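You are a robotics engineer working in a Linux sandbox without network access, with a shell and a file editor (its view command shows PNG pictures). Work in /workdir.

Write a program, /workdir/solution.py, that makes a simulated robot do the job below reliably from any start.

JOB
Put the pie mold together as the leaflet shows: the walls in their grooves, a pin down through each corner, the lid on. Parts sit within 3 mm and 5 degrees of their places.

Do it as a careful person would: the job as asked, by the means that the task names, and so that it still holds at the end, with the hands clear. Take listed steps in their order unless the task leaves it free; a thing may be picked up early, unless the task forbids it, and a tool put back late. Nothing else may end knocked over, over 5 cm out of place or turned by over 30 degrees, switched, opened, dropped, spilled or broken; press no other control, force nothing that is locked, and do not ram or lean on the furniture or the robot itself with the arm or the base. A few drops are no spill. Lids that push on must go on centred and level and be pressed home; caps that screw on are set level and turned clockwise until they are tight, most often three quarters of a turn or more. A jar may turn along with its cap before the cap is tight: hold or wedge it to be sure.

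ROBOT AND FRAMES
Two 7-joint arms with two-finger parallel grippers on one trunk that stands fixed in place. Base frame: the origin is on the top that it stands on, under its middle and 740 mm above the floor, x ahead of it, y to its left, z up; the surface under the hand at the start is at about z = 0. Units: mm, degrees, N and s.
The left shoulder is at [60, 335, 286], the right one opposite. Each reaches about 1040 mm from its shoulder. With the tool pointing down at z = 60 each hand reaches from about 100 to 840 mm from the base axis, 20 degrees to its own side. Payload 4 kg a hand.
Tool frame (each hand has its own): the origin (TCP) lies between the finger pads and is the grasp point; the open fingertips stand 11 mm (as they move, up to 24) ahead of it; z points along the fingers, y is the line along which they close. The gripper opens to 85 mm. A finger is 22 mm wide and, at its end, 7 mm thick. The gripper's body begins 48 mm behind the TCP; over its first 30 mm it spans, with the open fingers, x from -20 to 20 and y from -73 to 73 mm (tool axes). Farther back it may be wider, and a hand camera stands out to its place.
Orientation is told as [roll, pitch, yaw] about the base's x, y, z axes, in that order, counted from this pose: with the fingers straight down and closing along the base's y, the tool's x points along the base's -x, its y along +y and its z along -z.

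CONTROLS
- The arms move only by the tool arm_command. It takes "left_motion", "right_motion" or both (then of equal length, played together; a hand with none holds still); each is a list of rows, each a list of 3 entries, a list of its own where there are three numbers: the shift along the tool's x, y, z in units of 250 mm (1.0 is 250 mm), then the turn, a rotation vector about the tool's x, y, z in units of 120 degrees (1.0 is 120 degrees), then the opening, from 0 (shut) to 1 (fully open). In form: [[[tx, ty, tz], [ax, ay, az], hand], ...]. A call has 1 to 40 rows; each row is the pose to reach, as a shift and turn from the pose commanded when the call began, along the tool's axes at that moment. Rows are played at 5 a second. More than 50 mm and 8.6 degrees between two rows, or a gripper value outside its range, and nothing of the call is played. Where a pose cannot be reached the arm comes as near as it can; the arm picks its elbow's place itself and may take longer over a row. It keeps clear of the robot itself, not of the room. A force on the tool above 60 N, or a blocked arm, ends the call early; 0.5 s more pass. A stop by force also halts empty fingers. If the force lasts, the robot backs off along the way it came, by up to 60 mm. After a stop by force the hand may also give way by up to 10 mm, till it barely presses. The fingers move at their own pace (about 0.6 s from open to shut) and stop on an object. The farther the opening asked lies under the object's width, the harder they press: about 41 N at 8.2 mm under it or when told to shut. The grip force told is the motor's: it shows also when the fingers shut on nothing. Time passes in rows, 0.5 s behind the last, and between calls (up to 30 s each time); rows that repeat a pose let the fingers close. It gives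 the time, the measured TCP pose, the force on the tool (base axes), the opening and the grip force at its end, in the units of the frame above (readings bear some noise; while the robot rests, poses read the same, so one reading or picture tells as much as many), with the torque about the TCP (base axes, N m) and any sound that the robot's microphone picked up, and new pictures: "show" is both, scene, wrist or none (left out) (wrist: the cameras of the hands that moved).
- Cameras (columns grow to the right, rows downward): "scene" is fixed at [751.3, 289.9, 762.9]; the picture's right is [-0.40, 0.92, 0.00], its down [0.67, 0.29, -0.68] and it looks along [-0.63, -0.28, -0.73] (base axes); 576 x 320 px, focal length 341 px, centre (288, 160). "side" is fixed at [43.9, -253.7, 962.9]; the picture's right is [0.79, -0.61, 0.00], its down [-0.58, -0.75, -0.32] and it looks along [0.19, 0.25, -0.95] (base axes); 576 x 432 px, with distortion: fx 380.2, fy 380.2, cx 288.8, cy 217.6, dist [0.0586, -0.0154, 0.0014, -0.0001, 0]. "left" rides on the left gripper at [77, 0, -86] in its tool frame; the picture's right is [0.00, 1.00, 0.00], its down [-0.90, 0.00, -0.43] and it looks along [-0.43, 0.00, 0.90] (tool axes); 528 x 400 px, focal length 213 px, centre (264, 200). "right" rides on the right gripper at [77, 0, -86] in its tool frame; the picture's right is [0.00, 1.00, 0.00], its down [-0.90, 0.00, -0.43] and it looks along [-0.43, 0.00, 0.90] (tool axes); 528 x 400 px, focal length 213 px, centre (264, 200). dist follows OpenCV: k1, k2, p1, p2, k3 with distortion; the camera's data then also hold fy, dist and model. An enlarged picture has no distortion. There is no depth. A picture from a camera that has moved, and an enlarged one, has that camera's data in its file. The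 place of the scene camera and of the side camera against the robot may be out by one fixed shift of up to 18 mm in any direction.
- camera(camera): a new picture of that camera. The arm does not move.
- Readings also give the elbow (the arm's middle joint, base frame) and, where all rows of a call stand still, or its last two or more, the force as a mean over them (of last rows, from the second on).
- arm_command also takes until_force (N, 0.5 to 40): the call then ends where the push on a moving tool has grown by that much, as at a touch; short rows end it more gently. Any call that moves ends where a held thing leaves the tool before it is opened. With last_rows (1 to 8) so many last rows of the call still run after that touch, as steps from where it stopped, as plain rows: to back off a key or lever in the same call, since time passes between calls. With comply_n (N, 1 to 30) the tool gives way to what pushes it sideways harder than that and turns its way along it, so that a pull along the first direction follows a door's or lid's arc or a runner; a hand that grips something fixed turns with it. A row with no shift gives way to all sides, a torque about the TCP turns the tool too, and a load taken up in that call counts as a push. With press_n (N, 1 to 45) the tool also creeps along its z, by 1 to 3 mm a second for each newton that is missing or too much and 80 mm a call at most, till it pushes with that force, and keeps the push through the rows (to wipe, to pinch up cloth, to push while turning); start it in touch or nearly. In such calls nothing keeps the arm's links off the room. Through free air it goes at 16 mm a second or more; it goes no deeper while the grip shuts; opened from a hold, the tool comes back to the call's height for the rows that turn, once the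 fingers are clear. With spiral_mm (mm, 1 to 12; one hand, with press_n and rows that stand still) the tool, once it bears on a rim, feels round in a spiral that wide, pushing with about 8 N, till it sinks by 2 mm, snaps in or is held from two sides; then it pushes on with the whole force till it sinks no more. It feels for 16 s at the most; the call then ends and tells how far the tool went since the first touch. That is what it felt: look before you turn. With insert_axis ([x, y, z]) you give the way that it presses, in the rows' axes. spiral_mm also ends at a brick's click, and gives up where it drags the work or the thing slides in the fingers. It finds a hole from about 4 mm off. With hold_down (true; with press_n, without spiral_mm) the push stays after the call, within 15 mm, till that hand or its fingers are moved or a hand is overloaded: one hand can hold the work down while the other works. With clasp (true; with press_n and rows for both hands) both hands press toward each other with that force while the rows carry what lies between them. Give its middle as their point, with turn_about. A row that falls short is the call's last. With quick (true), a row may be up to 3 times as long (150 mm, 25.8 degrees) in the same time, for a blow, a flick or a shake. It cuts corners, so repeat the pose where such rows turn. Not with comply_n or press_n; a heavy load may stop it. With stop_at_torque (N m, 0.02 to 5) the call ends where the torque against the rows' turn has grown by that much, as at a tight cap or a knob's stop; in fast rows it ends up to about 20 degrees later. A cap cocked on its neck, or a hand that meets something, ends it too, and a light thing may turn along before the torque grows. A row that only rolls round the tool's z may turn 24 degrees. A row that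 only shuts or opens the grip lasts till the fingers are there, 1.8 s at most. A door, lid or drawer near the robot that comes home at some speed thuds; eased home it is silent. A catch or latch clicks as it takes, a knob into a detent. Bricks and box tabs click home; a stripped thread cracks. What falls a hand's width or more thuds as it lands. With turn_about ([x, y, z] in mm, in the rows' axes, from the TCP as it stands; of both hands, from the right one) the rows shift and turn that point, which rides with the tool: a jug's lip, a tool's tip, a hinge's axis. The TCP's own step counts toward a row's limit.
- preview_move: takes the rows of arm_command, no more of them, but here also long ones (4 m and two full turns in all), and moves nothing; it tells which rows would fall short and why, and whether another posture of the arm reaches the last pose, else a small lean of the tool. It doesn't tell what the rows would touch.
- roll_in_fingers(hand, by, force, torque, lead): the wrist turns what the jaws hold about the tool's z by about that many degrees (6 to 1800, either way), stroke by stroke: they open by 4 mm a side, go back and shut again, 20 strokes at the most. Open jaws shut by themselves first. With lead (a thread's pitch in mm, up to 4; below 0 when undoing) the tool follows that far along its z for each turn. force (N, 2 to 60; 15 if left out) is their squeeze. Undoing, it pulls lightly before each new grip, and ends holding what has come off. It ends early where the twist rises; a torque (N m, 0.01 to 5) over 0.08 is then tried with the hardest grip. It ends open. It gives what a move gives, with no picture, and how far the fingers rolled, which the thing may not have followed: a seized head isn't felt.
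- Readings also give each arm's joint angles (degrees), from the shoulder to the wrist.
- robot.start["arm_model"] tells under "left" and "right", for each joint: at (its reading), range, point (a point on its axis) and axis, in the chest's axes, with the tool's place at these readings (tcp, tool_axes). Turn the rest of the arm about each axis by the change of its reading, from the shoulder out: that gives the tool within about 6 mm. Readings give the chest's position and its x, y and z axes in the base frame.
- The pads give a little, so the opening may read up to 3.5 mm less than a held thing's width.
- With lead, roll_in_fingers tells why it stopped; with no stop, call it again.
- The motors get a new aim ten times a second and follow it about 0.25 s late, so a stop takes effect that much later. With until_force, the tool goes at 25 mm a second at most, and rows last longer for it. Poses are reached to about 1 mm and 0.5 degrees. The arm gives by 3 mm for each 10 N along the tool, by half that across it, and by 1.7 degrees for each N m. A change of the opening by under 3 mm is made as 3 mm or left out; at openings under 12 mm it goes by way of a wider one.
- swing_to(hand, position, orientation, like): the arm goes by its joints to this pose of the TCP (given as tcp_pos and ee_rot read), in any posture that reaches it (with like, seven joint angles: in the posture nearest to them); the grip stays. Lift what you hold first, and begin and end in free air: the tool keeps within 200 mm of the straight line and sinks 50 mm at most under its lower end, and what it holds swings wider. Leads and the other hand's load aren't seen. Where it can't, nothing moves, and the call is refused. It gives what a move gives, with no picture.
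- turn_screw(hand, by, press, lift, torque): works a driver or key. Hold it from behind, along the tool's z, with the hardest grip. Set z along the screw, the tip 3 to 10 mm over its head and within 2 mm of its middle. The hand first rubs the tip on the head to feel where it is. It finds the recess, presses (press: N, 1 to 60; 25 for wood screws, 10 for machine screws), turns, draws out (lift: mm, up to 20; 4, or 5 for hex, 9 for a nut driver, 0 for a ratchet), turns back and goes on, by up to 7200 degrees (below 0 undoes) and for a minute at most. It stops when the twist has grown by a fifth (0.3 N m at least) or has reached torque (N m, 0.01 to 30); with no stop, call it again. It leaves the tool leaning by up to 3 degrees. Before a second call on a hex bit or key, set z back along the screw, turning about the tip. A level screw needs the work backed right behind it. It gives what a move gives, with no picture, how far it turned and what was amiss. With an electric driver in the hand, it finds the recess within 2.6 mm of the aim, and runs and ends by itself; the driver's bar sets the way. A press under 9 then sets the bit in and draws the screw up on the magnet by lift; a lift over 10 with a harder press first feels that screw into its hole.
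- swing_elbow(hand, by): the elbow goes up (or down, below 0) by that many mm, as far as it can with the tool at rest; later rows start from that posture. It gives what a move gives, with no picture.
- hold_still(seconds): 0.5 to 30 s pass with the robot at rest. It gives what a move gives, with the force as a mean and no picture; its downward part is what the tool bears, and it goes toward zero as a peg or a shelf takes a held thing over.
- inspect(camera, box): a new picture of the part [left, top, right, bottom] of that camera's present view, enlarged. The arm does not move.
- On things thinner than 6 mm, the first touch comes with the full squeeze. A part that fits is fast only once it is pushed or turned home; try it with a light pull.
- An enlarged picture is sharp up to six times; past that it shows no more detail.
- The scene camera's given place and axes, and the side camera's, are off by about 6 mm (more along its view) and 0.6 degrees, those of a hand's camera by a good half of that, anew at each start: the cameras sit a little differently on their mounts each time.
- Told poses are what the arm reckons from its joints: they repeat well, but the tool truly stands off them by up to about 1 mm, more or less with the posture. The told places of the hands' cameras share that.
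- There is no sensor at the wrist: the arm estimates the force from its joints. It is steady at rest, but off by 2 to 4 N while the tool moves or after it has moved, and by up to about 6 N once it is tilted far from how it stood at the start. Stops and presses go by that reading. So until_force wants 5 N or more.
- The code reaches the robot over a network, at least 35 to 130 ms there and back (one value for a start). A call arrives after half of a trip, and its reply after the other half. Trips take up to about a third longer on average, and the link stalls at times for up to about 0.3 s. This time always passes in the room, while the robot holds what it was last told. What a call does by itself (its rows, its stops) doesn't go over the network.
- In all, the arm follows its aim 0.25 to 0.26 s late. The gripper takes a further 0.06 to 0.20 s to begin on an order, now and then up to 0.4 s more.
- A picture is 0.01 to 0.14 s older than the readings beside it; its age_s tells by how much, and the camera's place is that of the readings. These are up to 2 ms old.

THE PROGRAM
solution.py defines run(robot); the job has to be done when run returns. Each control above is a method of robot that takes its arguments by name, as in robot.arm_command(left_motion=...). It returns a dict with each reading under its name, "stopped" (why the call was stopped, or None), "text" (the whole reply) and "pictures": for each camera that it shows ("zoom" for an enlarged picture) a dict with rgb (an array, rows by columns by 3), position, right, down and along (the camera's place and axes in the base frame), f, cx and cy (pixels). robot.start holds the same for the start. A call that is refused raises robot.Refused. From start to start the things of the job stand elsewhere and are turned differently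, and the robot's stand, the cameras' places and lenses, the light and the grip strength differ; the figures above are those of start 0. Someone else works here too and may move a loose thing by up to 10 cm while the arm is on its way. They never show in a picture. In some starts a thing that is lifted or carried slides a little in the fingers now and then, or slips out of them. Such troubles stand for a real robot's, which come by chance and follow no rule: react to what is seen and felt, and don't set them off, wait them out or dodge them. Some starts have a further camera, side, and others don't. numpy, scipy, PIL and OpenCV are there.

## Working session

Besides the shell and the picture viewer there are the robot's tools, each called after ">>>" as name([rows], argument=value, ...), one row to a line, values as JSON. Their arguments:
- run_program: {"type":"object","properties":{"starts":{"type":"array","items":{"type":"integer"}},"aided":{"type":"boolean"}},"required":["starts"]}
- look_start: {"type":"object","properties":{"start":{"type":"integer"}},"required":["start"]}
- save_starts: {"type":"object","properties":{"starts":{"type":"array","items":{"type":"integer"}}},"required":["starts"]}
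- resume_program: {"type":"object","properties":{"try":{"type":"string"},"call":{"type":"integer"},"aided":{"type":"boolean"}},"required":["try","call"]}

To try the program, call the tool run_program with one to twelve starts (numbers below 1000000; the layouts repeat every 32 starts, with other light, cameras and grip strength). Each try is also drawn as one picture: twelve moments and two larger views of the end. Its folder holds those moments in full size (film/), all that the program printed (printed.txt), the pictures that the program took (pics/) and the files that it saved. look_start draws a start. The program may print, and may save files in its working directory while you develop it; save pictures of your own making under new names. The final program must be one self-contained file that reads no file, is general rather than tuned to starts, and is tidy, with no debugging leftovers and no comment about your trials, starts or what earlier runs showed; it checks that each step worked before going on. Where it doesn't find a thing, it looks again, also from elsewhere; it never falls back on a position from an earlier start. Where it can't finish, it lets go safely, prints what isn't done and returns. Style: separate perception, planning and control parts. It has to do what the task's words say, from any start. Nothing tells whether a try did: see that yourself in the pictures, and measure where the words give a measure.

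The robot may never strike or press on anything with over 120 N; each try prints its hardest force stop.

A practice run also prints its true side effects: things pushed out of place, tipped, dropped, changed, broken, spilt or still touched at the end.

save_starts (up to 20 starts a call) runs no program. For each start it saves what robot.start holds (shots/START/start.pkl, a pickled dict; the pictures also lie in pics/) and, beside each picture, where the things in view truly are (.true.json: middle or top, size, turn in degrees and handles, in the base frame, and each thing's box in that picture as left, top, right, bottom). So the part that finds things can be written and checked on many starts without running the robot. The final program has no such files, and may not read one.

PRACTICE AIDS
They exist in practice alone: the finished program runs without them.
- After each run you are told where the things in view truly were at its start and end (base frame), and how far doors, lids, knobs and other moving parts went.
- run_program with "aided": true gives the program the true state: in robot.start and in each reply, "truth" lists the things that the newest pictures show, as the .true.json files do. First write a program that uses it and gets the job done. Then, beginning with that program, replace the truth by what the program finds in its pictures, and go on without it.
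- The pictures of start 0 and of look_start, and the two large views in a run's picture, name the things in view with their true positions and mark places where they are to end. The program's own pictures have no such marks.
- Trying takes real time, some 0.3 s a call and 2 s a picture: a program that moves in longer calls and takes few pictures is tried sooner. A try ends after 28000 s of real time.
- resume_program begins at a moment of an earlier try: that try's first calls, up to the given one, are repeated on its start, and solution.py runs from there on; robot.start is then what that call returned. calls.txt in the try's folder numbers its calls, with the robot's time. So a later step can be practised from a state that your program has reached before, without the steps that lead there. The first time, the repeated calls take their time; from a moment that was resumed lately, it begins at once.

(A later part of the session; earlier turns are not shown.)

```bash
cd /workdir; cat src/55_plan.py
```

```text
# ======================================================================================
# Planning: grasps, viewpoints and routes
# ======================================================================================

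CRUISE = 108.0
REGRASP = 15.0


def tool_down(position=(0, 0, 0), yaw=0.0, pitch=0.0):
    return pose(position, turn(Z, yaw) @ turn(Y, pitch) @ TOOL_DOWN)


def straight(start, goal, step=45.0, spin_step=8.0):
    """Poses from start (left out) to goal, close enough together for rows."""
    twist = twist_between(start, goal)
    count = int(max(1, np.ceil(np.linalg.norm(twist[:3]) / step), np.ceil(np.linalg.norm(twist[3:]) / spin_step)))
    return [twisted(start, twist * (i + 1) / count) for i in range(count)]


class Room:
    """The things that a hand and its load have to keep clear of, and the tool poses at which a step has failed."""

    def __init__(self, bodies, failed=()):
        self.points, self.failed = np.vstack([body.cloud for body in bodies]), failed

    def clearance(self, tools, opening, load=None):
        """The least clearance over the tool's poses; load is a body in the tool's frame."""
        riders = [Body(hand_shape(round(opening)), np.eye(4))] + ([load] if load else [])
        return min(Body(rider.shape, tool @ rider.pose).clearance(self.points) for tool in tools for rider in riders)

    def distrust(self, tool):
        """What it costs to try a pose once more."""
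        return 4 * sum((np.array(gap(tool, failed)) < (8, 6)).all() for failed in self.failed)


def lowest(tool, opening, load=None):
    """The height of the lowest point of a hand and its load."""
    riders = [Body(hand_shape(round(opening)), np.eye(4))] + ([load] if load else [])
    return min(apply(tool @ rider.pose, rider.shape.skeleton)[:, 2].min() for rider in riders)


def crowding(clearance):
    """What it costs to come this near to something."""
    return np.inf if clearance < 1.5 else 40 / clearance ** 1.3


class Grasp:
    """Where the tool stands in a part's frame, how wide the part is there, and how far the fingers open."""

    def __init__(self, pads, approach, closing, depth, width, opening, cost=0.0, lean=0.0, flat=False):
        """pads is the point between the pads, depth how far the fingertips reach past it.

        With lean the hand comes in that much askew, and the part leans over to it as the fingers shut.
        A flat grasp serves only to shift a lying wall or to pass it to the other hand.
        """
        axes = np.stack([np.cross(closing, approach), closing, approach], 1)
        self.tool, self.pads = pose(pads + (depth - fingertip(width)) * approach, axes), pose((fingertip(width) - depth) * Z)
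        self.entry = self.tool @ self.pads @ pose(axes=turn(X, lean)) @ inverse(self.pads)
        self.width, self.opening, self.cost, self.flat = width, opening, cost, flat
        self.release = min(width + 16, FULL_OPENING)

    def clamped(self, load):
        """A load's pose in the tool's frame once the pads have centred it and, unless it is round, lined it up."""
        planned = inverse(self.tool)
        twist = twist_between(self.pads, load.pose @ self.tool @ self.pads) * [1, 0, 1, 0, 1, load.shape is LID]
        return twisted_about(planned, twist, self.pads[:3, 3])


def top_grasps(offsets, pitches=(0,), leans=(0,)):
    """Grasps of a wall by its upper edge."""
    return [Grasp(np.array([offset, 0, WALL_HEIGHT - 14]), turn(Y, pitch) @ -Z, side * Y, 15, WALL_THICKNESS, opening,
                  abs(offset) / 25 + abs(pitch) / 20 + abs(lean) / 5 + (34 - opening) / 30, lean)
            for offset, pitch, lean, side, opening in itertools.product(offsets, pitches, leans, (1, -1), (34, 22))]


def flat_grasps(wall):
    """Grasps of a lying wall by two opposite edges; where it slopes, the hand stays nearly level."""
    down = -np.sign(wall.pose[2, 1]) * Y
    slope = (90 - wall.lean) * np.sign(wall.pose[2, 1])
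    levelled = turn(X, slope - np.clip(slope, -5, 5))
    offsets = (-42, -30, 30, 42) if wall.shape is LONG_WALL else (-16, 0, 16)
    holds = [(np.array([offset, 0, WALL_HEIGHT / 2]), levelled @ down, levelled @ Z, WALL_HEIGHT, 79, abs(offset) / 25) for offset in offsets]
    if wall.shape is SHORT_WALL:
        holds += [(height * Z, down, X, 2 * SHORT_WALL.half_plate, FULL_OPENING, abs(height - 26) / 20) for height in (26, 18)]
    return [Grasp(pads, turn(closing, pitch) @ approach, side * closing, depth, width, opening, cost + abs(pitch) / 6 + 7 - depth, flat=True)
            for pads, approach, closing, width, opening, cost in holds
            for side, pitch, depth in itertools.product((1, -1), (0, -12, 12, -22, 22), (7, 3.5))]


def pin_grasps(pin):
    """Grasps of a pin by its head. The hand leans only to its camera's side, so that the point stays in view."""
    def grasp(closing, pitch, depth, opening, cost):
        return Grasp(PIN_HEAD_MIDDLE * Z, turn(closing, -pitch) @ -Z, closing, depth, PIN_HEAD_WIDTH, opening, cost)

    if pin.lean < 30:
        return [grasp(turn(Z, yaw) @ Y, pitch, 7.5 - pitch / 6, 38, pitch / 8) for yaw in range(0, 360, 30) for pitch in (0, 14)]
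    across = unit(np.cross(pin.pose[2, :3], Z))
    return [grasp(across, pitch, 1.0, opening, abs(pitch - 45) / 20 + (34 - opening) / 20) for pitch in (35, 45, 55, 65) for opening in (34, 22)]


def grasps(part):
    """The ways to take a part as it stands or lies."""
    if part.shape in WALLS and part.lean > 45:
        return flat_grasps(part)
    if part.shape is LONG_WALL:
        return top_grasps((0, -25, 25), (0, -20, 20)) + top_grasps((0, -25, 25), leans=(-12, 12))
    if part.shape is SHORT_WALL:
        return top_grasps((0,), (0, -11, 11, -20, 20)) + top_grasps((0,), (0, -11, 11), (-12, 12, -21, 21))
    if part.shape is LID:
        return [Grasp((LID_HEIGHT - 8) * Z, -Z, turn(Z, yaw) @ Y, 10, KNOB_WIDTH, opening, 0.3 * (yaw % 90 != 0) + (50 - opening) / 12)
                for yaw in range(0, 360, 45) for opening in (50, 36)]
    return pin_grasps(part)


def reaching_costs(arm, tools):
    """The strain of coming to each pose, and the postures there. The elbow and the last joint have to keep some slack."""
    joints, strain = arm.chain.postures([*tools, *(shifted(tool, 90 * Z) for tool in tools), *(backed_off(tool, 95) for tool in tools)])
    strain[(joints[:, 3] < 14) | (np.abs(joints[:, 6]) > 166)] = np.inf
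    return strain.reshape(3, -1).max(0), joints[:len(tools)]


def picking_cost(tool, grasp, room):
    way = [backed_off(tool, distance) for distance in (0, 20, 45, 90)]
    return grasp.cost + room.distrust(tool) + crowding(min(room.clearance(way, grasp.opening), room.clearance(way[:1], grasp.width) + 1))


def placing_cost(tool, grasp, room):
    return room.distrust(tool) + crowding(room.clearance([tool, shifted(tool, 25 * Z), shifted(tool, 90 * Z)], grasp.release))


def cheapest(options, dear_cost, most=np.inf):
    """The least of options (cost, ...) once dear_cost, which is never below 0, is added; None if all are barred.

    No more than most options that are not barred are compared.
    """
    best, least = None, np.inf
    for cost, *option in sorted(options, key=lambda option: option[0]):
        if cost >= least or most == 0:
            break
        total = cost + dear_cost(*option)
        most -= int(np.isfinite(total))
        if total < least:
            best, least = option, total
    return None if best is None else (least, *best)


def plan_lifts(part, arms, room):
    """(cost, arm, grasp) for each way to pick the part up."""
    ways = [(picking_cost(part.pose @ grasp.entry, grasp, room), grasp) for grasp in grasps(part)]
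    ways = [(cost, grasp) for cost, grasp in ways if np.isfinite(cost)]
    options = []
    for arm in arms if ways else ():
        strains = reaching_costs(arm, [part.pose @ grasp.entry for _, grasp in ways])[0]
        options += [(cost + strain + 0.7 * arm.parked, arm, grasp) for (cost, grasp), strain in zip(ways, strains) if np.isfinite(strain)]
    return options


def plan_transfer(part, lifts, goals, room):
    """The best of the lifts for taking the part to one of the goals in one hand, or None."""
    options = []
    for arm in dict.fromkeys(arm for _, arm, _ in lifts):
        ways = [(cost, grasp, goal) for cost, lifter, grasp in lifts if lifter is arm for goal in goals]
        before = arm.chain.postures([part.pose @ grasp.entry for _, grasp, _ in ways[::len(goals)]])[0]
        strains, after = reaching_costs(arm, [goal @ grasp.tool for _, grasp, goal in ways])
        efforts = strains + np.abs(after - np.repeat(before, len(goals), 0)).max(1) / 200
        options += [(cost + effort, arm, grasp, goal) for (cost, grasp, goal), effort in zip(ways, efforts)]
    best = cheapest(options, lambda arm, grasp, goal: placing_cost(goal @ grasp.tool, grasp, room))
    return best and best[:3]


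def plan_delivery(arm, goals, room):
    """The index of the goal that the arm best brings its load to, or None."""
    tools = [goal @ inverse(arm.load.pose) for goal in goals]
    strains, joints = reaching_costs(arm, tools)
    options = [(strain + np.abs(posture - arm.joints).max() / 200, index) for index, (strain, posture) in enumerate(zip(strains, joints))]
    best = cheapest(options, lambda index: placing_cost(tools[index], arm.grasp, room))


def plan_meeting(shape, giver, hold, taker, goals, room):
    """(cost, the wall's pose, the taker's grasp) for passing on a wall that is held flat, or None."""
    offset = 0 if shape is SHORT_WALL else hold.tool[0, 3] - 52 * np.sign(hold.tool[0, 3])
    giving_hand = Room([Body(hand_shape(round(FULL_OPENING)), hold.tool)])
    takes = [(take.cost + crowding(giving_hand.clearance([take.tool], take.opening)), take) for take in top_grasps([offset])]
    if np.isinf([cost for cost, _ in takes]).all():
        return None
    meetings, options = [], []
    for x, bearing in itertools.product((270, 340), (-25, 0, 25)):
        away = turn(Z, bearing) @ (-giver.side * Y)
        up, facing = unit(away + Z), unit(away - Z) * np.sign(hold.tool[1, 2])
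        meetings.append(pose((x, 0, 190), np.stack([np.cross(facing, up), facing, up], 1)))
    giving = reaching_costs(giver, [meeting @ hold.tool for meeting in meetings])[0]
    for cost, take in takes:
        cost += min(reaching_costs(taker, [goal @ take.tool for goal in goals])[0].min(), 5.0)
        taking = reaching_costs(taker, [backed_off(meeting @ take.tool, 40) for meeting in meetings])[0]
        options += [(cost + strain, meeting, take) for strain, meeting in zip(giving + taking, meetings)]

    def crowded(meeting, take):
        return crowding(room.clearance([backed_off(meeting @ grasp.tool, back) for grasp in (hold, take) for back in (0, 90)], 60) - 10)

    return cheapest(options, crowded)


def plan_pick(part, goals, arms, room):
    """(cost, arm, grasp) for the start of a part's way to one of the goals, if need be by way of the table; or None."""
    def passing(giver, hold):
        return (plan_meeting(part.shape, giver, hold, arms[giver is arms[0]], goals, room) or [np.inf])[0]

    lifts = plan_lifts(part, arms, room)
    ways = [(cost + REGRASP, arm, grasp) for cost, arm, grasp in lifts]
    if lifts and goals:
        ways.append(cheapest(lifts, passing, 6) if lifts[0][2].flat else plan_transfer(part, lifts, goals, room))
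    return min(filter(None, ways), key=lambda way: way[0], default=None)


def plan_rest(arm, arms, table):
    """A pose for the load on a bare spot of the table, from where it can go on to its place; or None."""
    shape, room = arm.load.shape, Room(table.obstacles())
    stance = resting(shape, turn(X, -90 * np.sign(arm.grasp.tool[1, 2]) * arm.grasp.flat), 0)
    mold = Body(MOLD_ROOM, table.base.pose)
    spots = [Body(shape, pose((x, y, 0), turn(Z, yaw)) @ stance)
             for x in range(130, 560, 20) for y in range(-330, 450, 20) for yaw in range(0, 180, 45)]
    spots = [spot for spot in spots if np.isfinite(table.roughness(spot)) and mold.clearance(spot.cloud, 50) > 30]
    spots += [Body(shape, twisted_about(spot.pose, np.array([0, 0, 0, 0, 0, 180]), spot.centre)) for spot in spots]
    tools = [spot.pose @ inverse(arm.load.pose) for spot in spots]
    strains = reaching_costs(arm, tools)[0] if spots else []
    options = [(strain + np.linalg.norm(spot.centre - mold.centre) / 100 + 40 * table.roughness(spot) ** 0.5, spot, tool)
               for strain, spot, tool in zip(strains, spots, tools)]

    def onward(spot, tool):
        cost = crowding(spot.clearance(room.points) - 10) + placing_cost(tool, arm.grasp, room)
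        return cost + (plan_pick(spot, table.goals(shape), arms, room) or [50])[0] if np.isfinite(cost) else cost

    best = cheapest(options, onward, 16)
    return best and best[1].pose


def plan_viewpoint(arm, eyes, points, room):
    """A tool pose that has the camera at one of the eyes (the earlier the better), seeing the points; or None."""
    turns = [tool_down(yaw=yaw, pitch=pitch) for yaw in range(0, 360, 30) for pitch in (-15, 0, 15)]
    tools = [shifted(tool, eye - (tool @ arm.camera)[:3, 3]) for eye in eyes for tool in turns]
    joints, strains = arm.chain.postures(tools)
    options = []
    for index, (tool, posture, strain) in enumerate(zip(tools, joints, strains)):
        pixels = arm.pixels(tool, points)[0] / arm.frame
        seen = ((pixels > 0.02) & (pixels < [0.98, 0.57])).all(1).mean()
        effort = 0 if arm.parked else np.abs(posture - arm.joints).max() / 100
        options.append((strain + effort + 8 * (1 - seen) + 0.6 * (index // len(turns)), tool))
    best = cheapest(options, lambda tool: crowding(room.clearance([tool], FULL_OPENING) - 15))


def lean_and_yaw(tool):
    """A tool's orientation as the shortest lean from straight down (a rotation vector) and a yaw."""
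    lean = unit(np.cross(-Z, tool[:3, 2])) * angle_between(-Z, tool[:3, 2])
    upright = Rotation.from_rotvec(-lean, degrees=True).as_matrix() @ tool[:3, :3] @ TOOL_DOWN
    return lean, heading(upright[:, 0])


def cruise(start, goal, stops, extra_turn, floor, opening, load):
    """A path over the stops (x, y) with everything above floor: up, across while turning, and down."""
    (lean_a, yaw_a), (lean_b, yaw_b) = lean_and_yaw(start), lean_and_yaw(goal)
    spin = (yaw_b - yaw_a + 180) % 360 - 180
    spin -= extra_turn * 360 * np.sign(spin)
    corners = np.array([start[:2, 3], *stops, goal[:2, 3]])
    covered = np.concatenate([[0], np.cumsum(np.linalg.norm(np.diff(corners, axis=0), axis=1) + 1e-6)])
    count = int(max(covered[-1] / 40, abs(start[2, 3] - goal[2, 3]) / 40, (abs(spin) + np.linalg.norm(lean_b - lean_a)) / 7.5)) + 1
    path = [start]
    for share in np.linspace(0, 1, count + 1):
        axes = Rotation.from_rotvec(lean_a + share * (lean_b - lean_a), degrees=True).as_matrix() @ turn(Z, yaw_a + share * spin) @ TOOL_DOWN
        place = [np.interp(share * covered[-1], covered, column) for column in corners.T]
        tool = pose([*place, start[2, 3] + share * (goal[2, 3] - start[2, 3])], axes)
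        tool = shifted(tool, max(0, floor - lowest(tool, opening, load)) * Z)
        path += straight(path[-1], tool) if sum(gap(path[-1], tool)) > 0.5 else []
    return path[1:] + straight(path[-1], goal)


def plan_routes(arm, goal, room):
    """Paths from where the arm is to the goal that are clear and keep its joints easy, the best first."""
    middle = (arm.aim[:2, 3] + goal[:2, 3]) / 2
    detours = [[], [middle + 90 * unit(middle - arm.chain.root[:2])], [(290, 0)], [(360, 120 * arm.side)]]
    for limit, floor, stops, extra_turn in itertools.product((5, 15), (CRUISE, 190, 290), detours, (0, 1)):
        path = cruise(arm.aim, goal, stops, extra_turn, floor, arm.opening, arm.load)
        joints, strains = arm.chain.postures([arm.aim, *path])
        smooth = np.abs(np.diff(np.vstack([arm.joints, joints])[:, 6])).max() < 100
        if smooth and strains[1:].max() < max(limit, strains[0], strains[-1]) + 0.5 and np.isfinite(strains[1:]).all():
            high = [tool for tool in path if lowest(tool, arm.opening, arm.load) > CRUISE - 1]
            needed = min(15, *(room.clearance([tool], arm.opening, arm.load) - 1 for tool in high[:1] + high[-1:])) if high else 0
            if not high or room.clearance(high, arm.opening, arm.load) >= needed:
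                yield path
```

```bash
cd /workdir; cat src/60_control.py
```

```text
# ======================================================================================
# Control: moving one arm and its camera
# ======================================================================================

PARKED_JOINTS = np.array([0.0, 0, 0, 38, 0, 108, 0])


class Setback(Exception):
    """A step did not work out; the job looks again and tries anew."""


class NoRoute(Setback):
    """An arm cannot get to a pose, and has not set out for it."""


class Arm:
    """One arm: what it was last told, what it last read, and what it holds."""

    def __init__(self, robot, name):
        self.robot, self.name, self.reading = robot, name, robot.start
        chest = pose(robot.start["chest position"], Rotation.from_matrix(np.array(robot.start["chest axes"]).T).as_matrix())
        self.chain = Chain(robot.start["arm_model"][name], chest)
        self.side = np.sign(self.chain.root[1])
        self.aim, self.grip, self.parked = self.pose, FULL_OPENING, False
        self.load, self.grasp, self.misses = None, None, 0
        picture = robot.start["pictures"][name]
        self.focal, self.middle = picture["f"], np.array([picture["cx"], picture["cy"]])
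        self.frame = np.array(picture["rgb"].shape[1::-1])
        self.camera = inverse(self.pose) @ View.told_pose(picture)

    @property
    def pose(self):
        axes = Rotation.from_euler("xyz", self.reading[self.name + "_ee_rot"], degrees=True).as_matrix()
        return pose(self.reading[self.name + "_tcp_pos"], axes @ TOOL_DOWN)

    @property
    def opening(self):
        return max(self.reading[self.name + "_opening"], 0.0)

    @property
    def force(self):
        return np.array(self.reading[self.name + "_wrist_force"])

    @property
    def joints(self):
        return np.array(self.reading[self.name + "_joint angles"])

    @property
    def hand(self):
        return Body(hand_shape(round(self.opening)), self.pose)

    @property
    def carried(self):
        """The load where it now is."""
        return Body(self.load.shape, self.pose @ self.load.pose)

    @property
    def bite(self):
        """How deep the load sits between the fingers."""
        cloud = self.load.cloud
        return fingertip(self.grasp.width) - cloud[np.abs(cloud[:, 0]) < 11, 2].min(initial=fingertip(self.grasp.width))

    @property
    def slides(self):
        """By how much the load may have slid since it was last seen, and still be in the fingers."""
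        return np.arange(-max((self.load.pose @ self.grasp.tool)[2, 3], 0), max(self.bite, 1), 3.0)

    def rows(self, path):
        """Rows for a path; the turn stays continuous past half a turn."""
        rows, last = [], np.zeros(3)
        for place in path:
            local = inverse(self.aim) @ place
            spin = Rotation.from_matrix(local[:3, :3]).as_rotvec(degrees=True)
            last = min(spin, spin - 360 * unit(spin), key=lambda option: np.linalg.norm(option - last))
            rows.append([(local[:3, 3] / 250).tolist(), (last / 120).tolist(), float(self.grip / FULL_OPENING)])
        return rows

    def can_follow(self, path):
        picked = path[::-1][::int(np.ceil(len(path) / 40))][::-1]
        try:
            reply = self.robot.preview_move(**{self.name + "_motion": self.rows(picked)})
        except self.robot.Refused as refusal:
            log("   preview refused", refusal)  # DEV
            return False
        if "fall short" in reply["text"]: log("   preview", reply["text"][:200], self.joints.round(), path[-1][:3, 3].round())  # DEV
        return "fall short" not in reply["text"]

    def follow(self, path, touching=False, **options):
        """Plays a path. Gives why it stopped early, or None."""
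        while path:
            count = next((i for i, place in enumerate(path[:40]) if gap(self.aim, place)[1] > 100), min(40, len(path)))
            piece, path = path[:max(count, 1)], path[max(count, 1):]
            self.reading = self.robot.arm_command(**{self.name + "_motion": self.rows(piece)}, show="none", **options)
            stopped = self.reading["stopped"] or ("out of reach" if "out of reach" in self.reading["text"] else None)
            if stopped:
                log("   stopped", self.name, stopped, self.pose[:3, 3], self.force)  # DEV
                self.aim = self.pose
                return stopped
            miss = twist_between(piece[-1], self.pose)
            self.aim = twisted(piece[-1], miss * (0 if touching else 1.0 if np.linalg.norm(miss[:3]) > 4 else 0.25))
        return None

    def move(self, goal, step=45.0):
        """Goes straight to the goal, through free air."""
        stopped = self.follow(straight(self.aim, goal, step))
        if stopped:
            raise Setback(f"the {self.name} arm was stopped: {stopped}")

    def feel(self, goal, step=2.0, force=10.0):
        """Creeps toward the goal. Tells whether something holds the tool back; a second, slower touch confirms it."""
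        way, touched = unit(goal[:3, 3] - self.pose[:3, 3]), False
        while not touched and self.follow(straight(self.aim, goal, step), touching=True, until_force=force):
            touched = self.follow(straight(self.aim, goal, 1.0)[:10], touching=True, until_force=force)
        log("   feel", bool(touched), twist_between(goal, self.pose)[:3].round(1), self.force)  # DEV
        self.check_load()
        return bool(touched) or (goal - self.pose)[:3, 3] @ way > 1.5

    def wiggle(self, middle, radius):
        """Circles outward and back in round a pose, level with the table."""
        radii = radius * np.interp(np.arange(28), (0, 10, 20, 27), (0.2, 1, 1, 0))
        self.follow([shifted(middle, size * turn(Z, 45 * i)[:, 0]) for i, size in enumerate(radii)], touching=True)
        log("   wiggle", twist_between(middle, self.pose)[:3].round(1), self.force)  # DEV

    def ease_down(self, goal):
        """Lowers the load to the goal, shaking it past edges that it catches on. Gives how far above it it stays."""
        def above():
            return self.pose[2, 3] - goal[2, 3]

        for radius in (0, 1.3, 2.2):
            if radius:
                self.wiggle(shifted(goal, max(above() - 2, 0) * Z), radius)
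            self.feel(shifted(goal, -3.5 * Z), 1.0, 8.0)
            if above() < 1:
                break
        return above()

    def peck(self, goal):
        """Lowers a pin gently to the goal; where it lands on a rim, it lifts off and tries beside. Tells whether it got there."""
        for attempt, shift in enumerate([np.zeros(3), *(1.5 * turn(Z, yaw) @ unit(goal[:3, 1] * [1, 1, 0]) for yaw in (90, 270, 0, 180))]):
            if attempt:
                self.move(shifted(self.aim, 4 * Z))
                self.settle(shifted(goal, shift + (self.aim - goal)[2, 3] * Z))
            self.follow(straight(self.aim, shifted(goal, shift), 0.8), touching=True, until_force=6)
            log("   peck", attempt, twist_between(goal, self.pose)[:3].round(1), self.force)  # DEV
            self.check_load()
            if (self.pose - goal)[2, 3] < 2.5:
                return True
        return False

    def check_load(self):
        if self.load and self.opening < max(self.grasp.width - 4, 0.8):
            shape, self.load = self.load.shape, None
            raise Setback(f"a {NAMES[shape]} slipped out of the fingers")

    def settle(self, goal, tolerance=(0.3, 0.15)):
        """Goes to the goal and takes out what the arm is still off by."""
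        self.move(goal, 15.0)
        for _ in range(3):
            if (np.array(gap(self.pose, goal)) < tolerance).all():
                break
            self.aim = self.pose
            self.move(goal)

    def set_grip(self, opening):
        self.grip = float(np.clip(opening, 0, FULL_OPENING))
        self.follow([self.aim] * 5, touching=True)

    def swing(self, goal, like):
        """Goes by the joints; tells whether the arm got there."""
        angles = Rotation.from_matrix(goal[:3, :3] @ TOOL_DOWN).as_euler("xyz", degrees=True)
        try:
            self.reading = self.robot.swing_to(hand=self.name, position=goal[:3, 3].tolist(),
                                               orientation=angles.tolist(), like=like.tolist())
        except self.robot.Refused as refusal:
            log("   swing refused", self.name, refusal, self.joints.round(), like.round())  # DEV
            return False
        arrived = gap(self.pose, goal)[0] < 4 and not self.reading["stopped"]
        if not arrived: log("   swing failed", self.name, self.reading["text"][:200])  # DEV
        self.aim = goal if arrived else self.pose
        return arrived

    def rise(self, height):
        """Lifts the hand and its load straight up until all is above the height."""
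        lift = height - lowest(self.aim, self.opening, self.load)
        if lift > 1:
            self.follow(straight(self.aim, shifted(self.aim, lift * Z)))

    def withdraw(self):
        """Takes the hand, with what it still holds, up and out of whatever it is among."""
        if self.load and self.opening < max(self.grasp.width - 4, 0.8):
            self.load = None
        if not self.parked:
            self.aim = self.pose
            if not self.load and self.pose[2, 3] < 250:
                self.follow(straight(self.aim, backed_off(self.aim, 40), 10.0))
            if self.load and lowest(self.aim, self.opening, self.load) < 75:
                self.feel(shifted(self.aim, 60 * Z), 5.0, 20.0)
            self.rise(CRUISE + 30)

    def change_posture(self, goal, room):
        """Swings, high over the table, into the posture that suits the goal."""
        (posture,), _ = self.chain.postures([goal])
        if not self.parked:
            self.rise(300)
        for x, y in ((310, 200 * self.side), (330, 60 * self.side), (380, 300 * self.side)):
            tools = [tool_down((x, y, 400 if self.load else 340), yaw) for yaw in range(0, 360, 15)]
            joints, strains = self.chain.postures(tools)
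            best = np.argmin(strains + np.abs(joints[:, 6] - posture[6]) / 30)
            if room.clearance([tools[best]], self.opening, self.load) > 20 and self.swing(tools[best], joints[best]):
                self.parked = False
                return
        raise Setback(f"the {self.name} arm finds no way to its work")

    def travel(self, goal, room):
        """Goes to a goal in free air, round whatever is in the way."""
        for fresh_posture in (self.parked, True):
            if fresh_posture:
                self.change_posture(goal, room)
            for path in itertools.islice(plan_routes(self, goal, room), 4):
                if self.can_follow(path):
                    stopped = self.follow(path)
                    log("  travel", self.name, len(path), goal[:3, 3].round(), self.joints.round(), stopped or "")  # DEV
                    if stopped:
                        raise Setback(f"the {self.name} arm was stopped: {stopped}")
                    return
        raise NoRoute(f"the {self.name} arm finds no route")

    def park(self, room):
        """Folds the arm up, out of the other's way."""
        if not self.parked:
            self.rise(300)
            joints = PARKED_JOINTS + [0, 0, 0, 0, 0, 0, np.clip(self.joints[6], -90, 90)]
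            goal = self.chain.poses(joints)[0]
            if not self.swing(goal, joints):
                self.change_posture(tool_down((330, 200 * self.side, 340), 150 * self.side), room)
                if not self.swing(goal, joints):
                    raise Setback(f"the {self.name} arm cannot be folded up")
            self.parked = True

    def pixels(self, tool, points):
        """Where the points show in the camera's whole picture with the tool at a pose, and their depths."""
        local = apply(inverse(tool @ self.camera), points)
        depth = np.maximum(local[:, 2:], 30)
        return self.middle + self.focal * local[:, :2] / depth, depth

    def frame_round(self, points, margin):
        """The part of the picture that holds the points with margin (mm) round them."""
        pixels, depth = self.pixels(self.pose, points)
        pad = margin * self.focal / depth
        low, high = np.clip((pixels - pad).min(0), 0, self.frame), np.clip((pixels + pad).max(0), 0, self.frame)
        size = self.frame * np.clip(((high - low) / self.frame).max(), 1 / 5.5, 1)
        corner = np.clip((low + high - size) / 2, 0, self.frame - size)
        return [*corner, *(corner + size)]

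    def pictures(self, boxes):
        """Views of parts of the camera's picture, once the arm rests."""
        self.reading = self.robot.hold_still(seconds=0.5)
        self.check_load()
        shot = Shot(self.pose @ self.camera, [self.hand])
        return [View(self.robot.inspect(camera=self.name, box=[int(round(edge)) for edge in box])["pictures"]["zoom"], shot)
                for box in boxes]

    def look_at(self, *point_sets, margin=12.0):
        return self.pictures([self.frame_round(points, margin) for points in point_sets])

    def calibrate(self):
        """Finds how the camera sits on the hand."""
        if self.opening < FULL_OPENING - 1:
            self.set_grip(FULL_OPENING)
        lines = apply(self.pose, OPEN_FINGERS.skeleton)
        views = self.look_at(*(lines[side * OPEN_FINGERS.skeleton[:, 1] > 0] for side in (1, -1)))
        views[0].shot.hand.clear()
        self.camera = self.camera @ camera_error(views, self.pose)

    def look_round(self):
        """Views of all that the fingers leave free, and of the whole picture."""
        return self.pictures([np.tile(self.frame, 2) * box for box in ((0, 0, 0.59, 0.59), (0.41, 0, 1, 0.59), (0, 0, 1, 1))])
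```

```bash
cd /workdir; cat src/70_job.py
```

```text
# ======================================================================================
# The job
# ======================================================================================

SURVEY_HEIGHT = 430.0
NEAR_STATIONS = [((190, -200), (230, -250)), ((190, -10), (270, -50)), ((440, -10), (290, -50)), ((440, -230), (250, -250)),
                 ((440, 130), (290, 130)), ((440, 380), (290, 380)), ((230, 370), (320, 380)), ((190, 130), (290, 150))]
FAR_STATIONS = [((600, -40), (640, 30)), ((740, 10), (700, 60)), ((700, 170), (700, 80)), ((560, 220), (620, 100))]

# The stops of a part on its way in: how far outward of its place and how far above it. A short wall comes
# down outside the long walls' knuckles and then slides in between them, so that their roundness guides it.
APPROACHES = {LONG_WALL: ((-12, 96), (-12, 20)), LID: ((0, 47), (0, 28), (0, 15)),
              SHORT_WALL: ((17, 96), (17, 58), (17, 34), (3.2, 34), (3.2, 16))}
LEAST_BITE = {LONG_WALL: 14, SHORT_WALL: 14, PIN: 0, LID: 0}
MOST_ROUNDS, MOST_SETBACKS_IN_A_ROW = 70, 9


class Job:
    def __init__(self, robot):
        self.robot = robot  # DEV
        self.troubles = (Setback, robot.Refused, ValueError)
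        self.arms = [Arm(robot, "right"), Arm(robot, "left")]
        self.table = Table([arm.chain.root for arm in self.arms])
        self.failed, self.surveys = [], 0

    def room(self, *left_out):
        return Room(self.table.obstacles(*left_out), self.failed)

    @property
    def arm_at_work(self):
        return min(self.arms, key=lambda arm: arm.parked)

    def other(self, arm):
        return self.arms[arm is self.arms[0]]

    def travel(self, arm, goal):
        """Takes one arm somewhere, with the other out of its way."""
        self.other(arm).park(self.room())
        arm.travel(goal, self.room())

    # ---------------------------------------------------------------------------- looking

    def go_and_see(self, arm, eyes, points):
        """Brings the camera to one of the eyes; tells whether that worked."""
        for _ in range(3):
            tool = plan_viewpoint(arm, eyes, points, self.room()) if eyes else None
            if tool is None:
                break
            if not arm.load and arm.grip < FULL_OPENING:
                arm.set_grip(FULL_OPENING)
            try:
                self.travel(arm, tool)
                return True
            except NoRoute:
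                eyes = [eye for eye in eyes if np.linalg.norm(eye - (tool @ arm.camera)[:3, 3]) > 70]
        return False

    def tour(self, stations):
        """Views from the stations; each survey shifts them another way, to see what was hidden before."""
        views, shift = [], 30 * min(self.surveys, 1) * turn(Z, 137 * self.surveys)[:, 0]
        for arm in sorted(self.arms, key=lambda arm: arm.parked):
            for eye, middle in stations:
                ring = [[*middle, 30] + 150 * turn(Z, yaw)[:, 0] for yaw in range(0, 360, 30)]
                eyes = [np.array([*eye, SURVEY_HEIGHT]) + share * shift for share in (1, 0)]
                if (eye[1] > 50) == (arm.side > 0) and self.go_and_see(arm, eyes, ring):
                    views += arm.look_round()
        return views

    def survey(self):
        """Looks over the table, further out too if something is missing, and finds everything anew."""
        table, views = self.table, []
        for arm in self.arms:
            arm.park(self.room())
        for stations in (NEAR_STATIONS, FAR_STATIONS):
            more = self.tour(stations)
            views += more
            if more and self.find_all(views):
                break
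        self.surveys += 1
        dump("survey", views, self)  # DEV
        if not table.base:
            raise Setback("the mold's base is not in sight")

    def find_all(self, views):
        """Finds the things in views of the table, and looks closely at what is on the base. Tells whether nothing is missing."""
        table, held = self.table, [arm.load for arm in self.arms if arm.load]
        if not table.leaflet:
            table.find_leaflet(views)
        table.search_mold(views)
        if not table.base:
            return False
        table.take_stock(views, held)
        if table.placed and not self.inspect_mold(self.arm_at_work):
            table.take_stock(views, held)
        for part in table.in_the_way():
            if not self.examine(self.arm_at_work, part):
                table.dismiss(part)
        table.adopt()
        return not any(table.missing(shape, held) for shape in NAMES)

    def look_from_sides(self, arm, points, across, reach=120):
        """Views of the points from two opposite sides, along the direction across; by the other arm, if this one gets none."""
        views, middle = [], np.mean(points, 0)
        for looker in (arm, self.other(arm)):
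            for side in (1, -1):
                eyes = [middle + share * reach * side * turn(Z, bearing) @ across + 220 * Z
                        for share in (1, 0.5) for bearing in (0, 35, -35, 70, -70)]
                if self.go_and_see(looker, eyes, points):
                    views += looker.look_at(points, margin=20)
            if views:
                break
        return views

    def examine(self, arm, part):
        """Looks closely at a part, from other sides too if need be, and fits it anew. Gives the views, or None if it is not there."""
        along = unit((part.pose[:3, 0] if part.shape is not PIN else part.centre - arm.chain.root) * [1, 1, 0])
        views = []
        for across, reach in ((np.cross(along, Z), 120), (along, 50)):
            views += self.look_from_sides(arm, part.corners, across, reach)
            if views and self.table.refresh(part, views):
                return views
        return None

    def inspect_mold(self, arm):
        """Checks that the placed parts sit in their places; those that do not count as loose. Tells whether it saw them all."""
        table, seen = self.table, True
        points = np.vstack([body.corners for body in table.mold])
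        views = self.look_from_sides(arm, points, table.base.pose[:3, :3] @ unit([1, 1.5, 0]))
        snap("inspect", views, table.mold, table.bodies())  # DEV
        for place in table.check_mold(views):
            part = table.placed[place]
            there = self.examine(arm, part) is not None
            if not there or not table.sits_in(place, part):
                print(f"a {NAMES[place.shape]} does not sit in its place")
                del table.placed[place]
                table.loose += [part] if there else []
            seen &= there
        table.unseat()
        return seen

    def sight_load(self, arm, views, steady=False):
        """Notes how the load sits in the fingers; gives it where it is."""
        arm.load.pose = arm.grasp.clamped(arm.load)
        load = fit_load(arm.carried, arm.pose @ arm.grasp.pads, views, self.table.bodies(), () if steady else arm.slides)
        arm.load.pose = inverse(arm.pose) @ load.pose
        log("   load", descr(load), twist_between(arm.grasp.pads, arm.load.pose @ arm.grasp.tool @ arm.grasp.pads).round(1))  # DEV
        return load

    def sight_mold(self, arm, views, spread):
        match = self.table.locate_mold(views, [arm.carried], spread, 0.6)
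        log("   mold %.2f" % match, descr(self.table.base))  # DEV
        snap("sight", views, [arm.carried, *self.table.mold], self.table.bodies())  # DEV
        if match < 0.3:
            raise Setback("the mold is not where it was")

    def sight(self, arm, place, spread=0.4, steady=False):
        """Sees the load and the mold in the same pictures."""
        views = arm.look_at(np.vstack([arm.carried.corners, self.table.base.corners]), self.near_end(arm, place))
        self.sight_load(arm, views, steady)
        self.sight_mold(arm, views, spread)
        log("   rel", twist_between(place.pose, inverse(self.table.base.pose) @ arm.carried.pose).round(2))  # DEV

    def near_end(self, arm, place):
        """The part of the load that lies toward the camera, as it is now and in its place."""
        cloud = arm.load.cloud
        local = arm.load.shape.cloud[cloud[:, 0] > cloud[:, 0].max() - 50]
        return np.vstack([apply(arm.carried.pose, local), apply(self.table.nearest_goal(place, arm.carried), local)])

    # ---------------------------------------------------------------------------- taking

    def grip(self, arm, part, grasp):
        """Closes in on a part from just over it and takes hold."""
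        tool = part.pose @ grasp.entry
        advance = fingertip(grasp.width) - fingertip(grasp.opening)
        arm.settle(backed_off(tool, 26), (0.6, 0.4))
        on_table = lowest(backed_off(tool, -2), grasp.width) < BOARD_TOP + 6
        if arm.feel(backed_off(tool, -advance - 1) if on_table else tool, 2.0 if on_table else 4.0):
            short = -apply(inverse(tool), arm.pose[:3, 3])[2]
            if not on_table or short + advance > 9:
                raise Setback(f"the fingers met something at a {NAMES[part.shape]}")
            tool = backed_off(tool, max(short + advance + 0.2, 0))
        arm.move(tool)
        arm.set_grip(0)
        log("  grip", arm.name, arm.opening, arm.force)  # DEV
        if not -4 < arm.opening - grasp.width < 2.5 or arm.opening < 0.8:
            arm.set_grip(grasp.opening)
            raise Setback(f"the fingers missed a {NAMES[part.shape]}")
        arm.load = Body(part.shape, grasp.clamped(Body(part.shape, inverse(arm.pose) @ part.pose)))
        arm.grasp, arm.misses = grasp, 0

    def pick(self, arm, part, grasp, views):
        self.failed.append(part.pose @ grasp.entry)
        self.travel(arm, backed_off(part.pose @ grasp.entry, 95))
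        above = arm.look_at(part.corners, margin=20)
        check = polish(Body(part.shape, part.pose), above, self.table.bodies(part), rough_belief(part, 0.5), 0.7)
        log("  hover", descr(check))  # DEV
        snap("hover", above, [check], self.table.bodies(part))  # DEV
        if check.match < 0.3 or np.linalg.norm(check.centre - part.centre) > 5:
            raise Setback(f"a {NAMES[part.shape]} has moved")
        polish(part, views + above, self.table.bodies(part), rough_belief(part, 0.4), 0.6)
        log("  final", descr(part))  # DEV
        arm.set_grip(grasp.opening)
        self.grip(arm, part, grasp)
        self.failed.pop()
        self.table.loose.remove(part)
        if part.shape is PIN:
            self.sight_load(arm, arm.look_at(arm.carried.corners), steady=True)
        arm.move(shifted(arm.aim, 32 * Z), 8.0)

    def fetch(self):
        """Picks up what lies in the mold's way, from the top down, else a part whose turn it is. Gives the arm that holds it."""
        table = self.table

        def plan(part):
            return plan_pick(part, table.goals(part.shape) if part.shape is table.due else [], self.arms, self.room(part))

        def planned(parts):
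            return [(way, part) for way, part in zip(map(plan, parts), parts) if way]

        def reluctance(part):
            return 60 * max(SURE_MATCH - part.match, 0) - part.centre[2] * (part in blocking)

        blocking, due = table.in_the_way(), [part for part in table.loose if part.shape is table.due]
        plans = planned(blocking) or planned(due)
        if not plans:
            table.phantoms = table.phantoms + due if due else []
            raise Setback(f"no {NAMES[table.due]} is in reach")
        (cost, arm, _), part = min(plans, key=lambda option: option[0][0] + reluctance(option[1]))
        log("fit", descr(part), arm.name, "%.1f" % cost)  # DEV
        views = self.examine(arm, part)
        if not views:
            table.dismiss(part)
            raise Setback(f"a {NAMES[part.shape]} is not where it seemed")
        table.adopt()
        if part not in table.loose:
            return None
        way = plan(part)
        if not way:
            raise Setback(f"a {NAMES[part.shape]} cannot be taken")
        self.pick(way[1], part, way[2], views)
        return way[1]

    def hand_over(self, giver):
        """Passes a wall that was lying to the other hand, which takes it by its upper edge. Gives the arm that then holds it."""
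        taker, shape = self.other(giver), giver.load.shape
        way = giver.misses < 2 and plan_meeting(shape, giver, giver.grasp, taker, self.table.goals(shape), self.room())
        if not way:
            return giver
        _, meeting, take = way
        giver.misses += 1
        self.travel(giver, meeting @ inverse(giver.load.pose))
        wall = self.sight_load(giver, giver.look_at(giver.carried.corners))
        taker.set_grip(take.opening)
        taker.travel(backed_off(wall.pose @ take.tool, 90), Room([*self.table.obstacles(), giver.hand, wall]))
        views = taker.look_at(wall.corners)
        polish(wall, views, [giver.hand], Belief(wall.pose, (2, 2, 2, 1, 1, 1), pose(wall.centre)), 0.6)
        log("  taker sees", descr(wall), twist_between(giver.carried.pose, wall.pose).round(1))  # DEV
        snap("taker", views, [wall], [giver.hand])  # DEV
        self.grip(taker, wall, take)
        giver.load = None
        giver.set_grip(FULL_OPENING)
        giver.move(backed_off(giver.aim, 90), 20.0)
        return taker

    # ---------------------------------------------------------------------------- putting

    def over_mouth(self, arm, mouth, yaw, height):
        """The tool's pose with the held pin upright and its point at a height over a bore's mouth."""
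        return pose(mouth.pose[:3, 3] + height * Z, turn(Z, yaw)) @ inverse(arm.load.pose)

    def sight_point(self, arm, mouth, yaw):
        """Brings a held pin high over a bore and notes where its point is."""
        self.travel(arm, self.over_mouth(arm, mouth, yaw, 50))
        views = arm.look_at(arm.carried.corners, arm.carried.pose[None, :3, 3])
        pin = self.sight_load(arm, views[:1])
        fit_point(pin, arm.pose @ arm.grasp.pads, views[1])
        snap("point", views, [pin], [])  # DEV
        arm.load.pose = inverse(arm.pose) @ pin.pose

    def thread_pin(self, arm, mouth, yaw, depths):
        """Lowers a pin into a bore, by way of the depths. Tells whether it reached the last of them."""
        arm.settle(self.over_mouth(arm, mouth, yaw, 50), (1, 0.3))
        if arm.feel(self.over_mouth(arm, mouth, yaw, 14), 4.0, 8.0):
            return False
        views = arm.look_at(arm.carried.corners, mouth.corners)
        pin = fit_load(arm.carried, arm.pose @ arm.grasp.pads, views[:1], self.table.bodies(), arm.slides)
        if np.linalg.norm(pin.centre - arm.carried.centre) > 2.5 or not fit_mouth(mouth, views[1], [arm.carried]):
            log("   slid or no bore", pin.centre - arm.carried.centre)  # DEV
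            return False
        snap("bore", views, [arm.carried, mouth], [])  # DEV
        arm.settle(self.over_mouth(arm, mouth, yaw, 6), (0.25, 0.15))
        *stages, goal = (self.over_mouth(arm, mouth, yaw, -depth) for depth in depths)
        if not all(map(arm.peck, stages)):
            return False
        arm.feel(shifted(goal, -3.5 * Z), 1.5, 8.0)
        return (arm.pose - goal)[2, 3] < 5

    def insert_pin(self, arm, place, spin):
        """Lowers a pin through the two knuckles of a corner. Tells whether it went home."""
        yaw = heading(self.table.goal(place, spin)[:3, 0])
        self.sight_point(arm, self.table.mouth(place), yaw)
        self.sight_mold(arm, arm.look_at(np.vstack([body.corners for body in self.table.mold])), 1.0)
        return self.thread_pin(arm, self.table.mouth(place), yaw, (10, 32, PIN_SHAFT))

    def stow_pin(self, arm):
        """Stands the held pin in a free socket. Tells whether that worked."""
        spots = list(itertools.product(self.table.free_sockets(), range(0, 360, 30)))
        best = plan_delivery(arm, [pose(socket.pose[:3, 3], turn(Z, yaw)) for socket, yaw in spots], self.room()) if spots else None
        if best is None:
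            return False
        socket, yaw = spots[best]
        mouth = Body(SOCKET_MOUTH, pose((*socket.pose[:2, 3], BOARD_TOP + SOCKET_DEPTH)))
        self.sight_point(arm, mouth, yaw)
        if not self.thread_pin(arm, mouth, yaw, (10, SOCKET_DEPTH)):
            self.table.sockets.remove(socket)
            self.table.fixtures.append(socket)
            raise Setback("a corner pin does not go into a socket")
        self.table.loose.append(self.let_go(arm))
        return True

    def stand_on_rim(self, arm, tool):
        """Stands a wall beside its groove, which levels it in the fingers and tells how high it is held."""
        slid = -arm.slides[0]
        arm.feel(shifted(tool, -(12 + slid) * Z), 1.5, 9.0)
        goal, wall = tool @ arm.load.pose, arm.carried.pose
        pitch = goal[:3, 1] * (twist_between(wall, goal)[3:] @ goal[:3, 1])
        wall = twisted_about(wall, np.concatenate([np.zeros(3), pitch]), (arm.pose @ arm.grasp.pads)[:3, 3])
        rise = goal[2, 3] - wall[2, 3]
        log("   rim: pitch %.1f rise %.1f" % (pitch @ goal[:3, 1], rise))  # DEV
        if rise < -9:
            return False
        arm.load.pose = inverse(arm.pose) @ shifted(wall, rise * Z)
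        arm.aim = arm.pose
        arm.move(shifted(arm.aim, 3 * Z))
        return rise < 4 + slid

    def insert(self, arm, place, spin):
        """Lowers the load into its place, looking at both on the way. Tells whether it went home."""
        def tool(outward, height):
            return self.table.target(place, spin) @ pose((0, outward, height)) @ inverse(arm.load.pose)

        stops = APPROACHES[place.shape]
        self.travel(arm, tool(*stops[0]))
        self.sight(arm, place, 1.0)
        if arm.bite < LEAST_BITE[place.shape]:
            return False
        for stop, onward in zip(stops, stops[1:]):
            arm.settle(tool(*stop))
            if arm.feel(tool(*onward), 4.0 if onward[1] < stop[1] else 1.5, 8.0):
                return False
            self.sight(arm, place)
        arm.settle(tool(*stops[-1]))
        if place.shape in WALLS:
            rim = BOARD_TOP - GROOVE_FLOOR
            if not self.stand_on_rim(arm, tool(stops[-1][0], rim)):
                return False
            arm.settle(tool(0, rim + 3))
            self.sight(arm, place, steady=True)
            arm.settle(tool(0, rim + 2.5))
        left = arm.ease_down(tool(0, 0))
        log("   left %.1f" % left)  # DEV
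        return left < 2

    def let_go(self, arm):
        """Opens the fingers and takes the hand away. Gives the part as it was left."""
        arm.check_load()
        arm.aim = arm.pose
        part, arm.load = arm.carried, None
        arm.set_grip(arm.grasp.release)
        arm.move(backed_off(arm.aim, 35), 10.0)
        arm.rise(CRUISE + 30)
        return part

    def set_down(self, arm):
        """Stands the load on a bare spot of the table; a pin goes into a socket if there is one."""
        if arm.load.shape is PIN and self.stow_pin(arm):
            return
        rest = plan_rest(arm, self.arms, self.table)
        if rest is None:
            raise Setback(f"there is no room to put a {NAMES[arm.load.shape]} down")
        log("  set down at", rest[:3, 3].round(), heading(rest[:3, 0]))  # DEV
        self.travel(arm, shifted(rest @ inverse(arm.load.pose), CRUISE * Z))
        self.sight_load(arm, arm.look_at(arm.carried.corners))
        tool = rest @ inverse(arm.load.pose)
        arm.settle(shifted(tool, CRUISE * Z), (1, 0.4))
        if not arm.feel(shifted(tool, 14 * Z), 5.0):
            arm.feel(shifted(tool, -5 * Z), 1.0, 8.0)
            arm.aim = arm.pose
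        if arm.pose[2, 3] > tool[2, 3] + BOARD_TOP + 4:
            raise Setback("something lies on the spot that seemed bare")
        self.table.loose.append(self.let_go(arm))

    def lower(self, arm):
        """Lets the load down on whatever is under it."""
        arm.feel(shifted(arm.aim, -(lowest(arm.aim, arm.opening, arm.load) + 4) * Z), 4.0, 8.0)
        self.table.loose.append(self.let_go(arm))

    def deliver(self, arm):
        """Puts the load in its place; or down, if it is not its turn or it has to be taken anew."""
        keep(self)  # DEV
        table, shape = self.table, arm.load.shape
        ways, goals = [(place, spin) for place in table.open_places(shape) for spin in place.turns], table.goals(shape)
        ready = shape is table.due and not table.in_the_way() and not arm.grasp.flat
        while ready and arm.misses < 4 and arm.bite >= LEAST_BITE[shape]:
            best = plan_delivery(arm, goals, self.room())
            if best is None:
                break
            self.failed.append(goals[best] @ inverse(arm.load.pose))
            arm.misses += 1
            if (self.insert_pin if shape is PIN else self.insert)(arm, *ways[best]):
                self.failed.pop()
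                table.placed[ways[best][0]] = self.let_go(arm)
                if not self.inspect_mold(arm):
                    raise Setback("a part of the mold has gone from its place")
                return
            arm.withdraw()
            if arm.misses % 2 == 0 or not arm.load:
                raise Setback(f"a {NAMES[shape]} does not go in")
        self.set_down(arm)

    # ---------------------------------------------------------------------------- the steps

    def step(self):
        keep(self)  # DEV
        arm = next((arm for arm in self.arms if arm.load), None) or self.fetch()
        if arm:
            self.deliver(self.hand_over(arm) if arm.grasp.flat else arm)

    def work(self):
        """Fits part after part; after a setback it draws back and looks anew. Gives up after too many."""
        setbacks, fresh = 0, False
        fresh = bool(RESUME)  # DEV
        for _ in range(MOST_ROUNDS):
            try:
                if not fresh:
                    for arm in sorted(self.arms, key=lambda arm: bool(arm.load)):
                        arm.withdraw()
                    self.survey()
                if self.table.due:
                    self.step()
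                setbacks, fresh = 0, True
            except self.troubles as setback:
                print("setback:", setback)
                log("SETBACK", setback, __import__("traceback").format_exc() if isinstance(setback, ValueError) else "")  # DEV
                setbacks, fresh = setbacks + 1, False
            if (fresh and not self.table.due) or setbacks >= MOST_SETBACKS_IN_A_ROW:
                break

    def finish(self):
        """Leaves both hands empty and clear, and says what is not done."""
        for arm, get_rid_of_load in itertools.product(self.arms, (self.set_down, self.lower)):
            try:
                arm.withdraw()
                if arm.load:
                    get_rid_of_load(arm)
            except self.troubles as setback:
                print("setback:", setback)
        undone = [NAMES[place.shape] for place in PLACES if place not in self.table.placed]
        print("not in place: " + ", ".join(undone) if undone else "the pie mold is together")


def run(robot):
    dev_start(robot)  # DEV
    job = Job(robot)
    if dev_restore(job): return  # DEV
    for arm in job.arms:
        arm.calibrate()
    job.work()
    job.finish()
```

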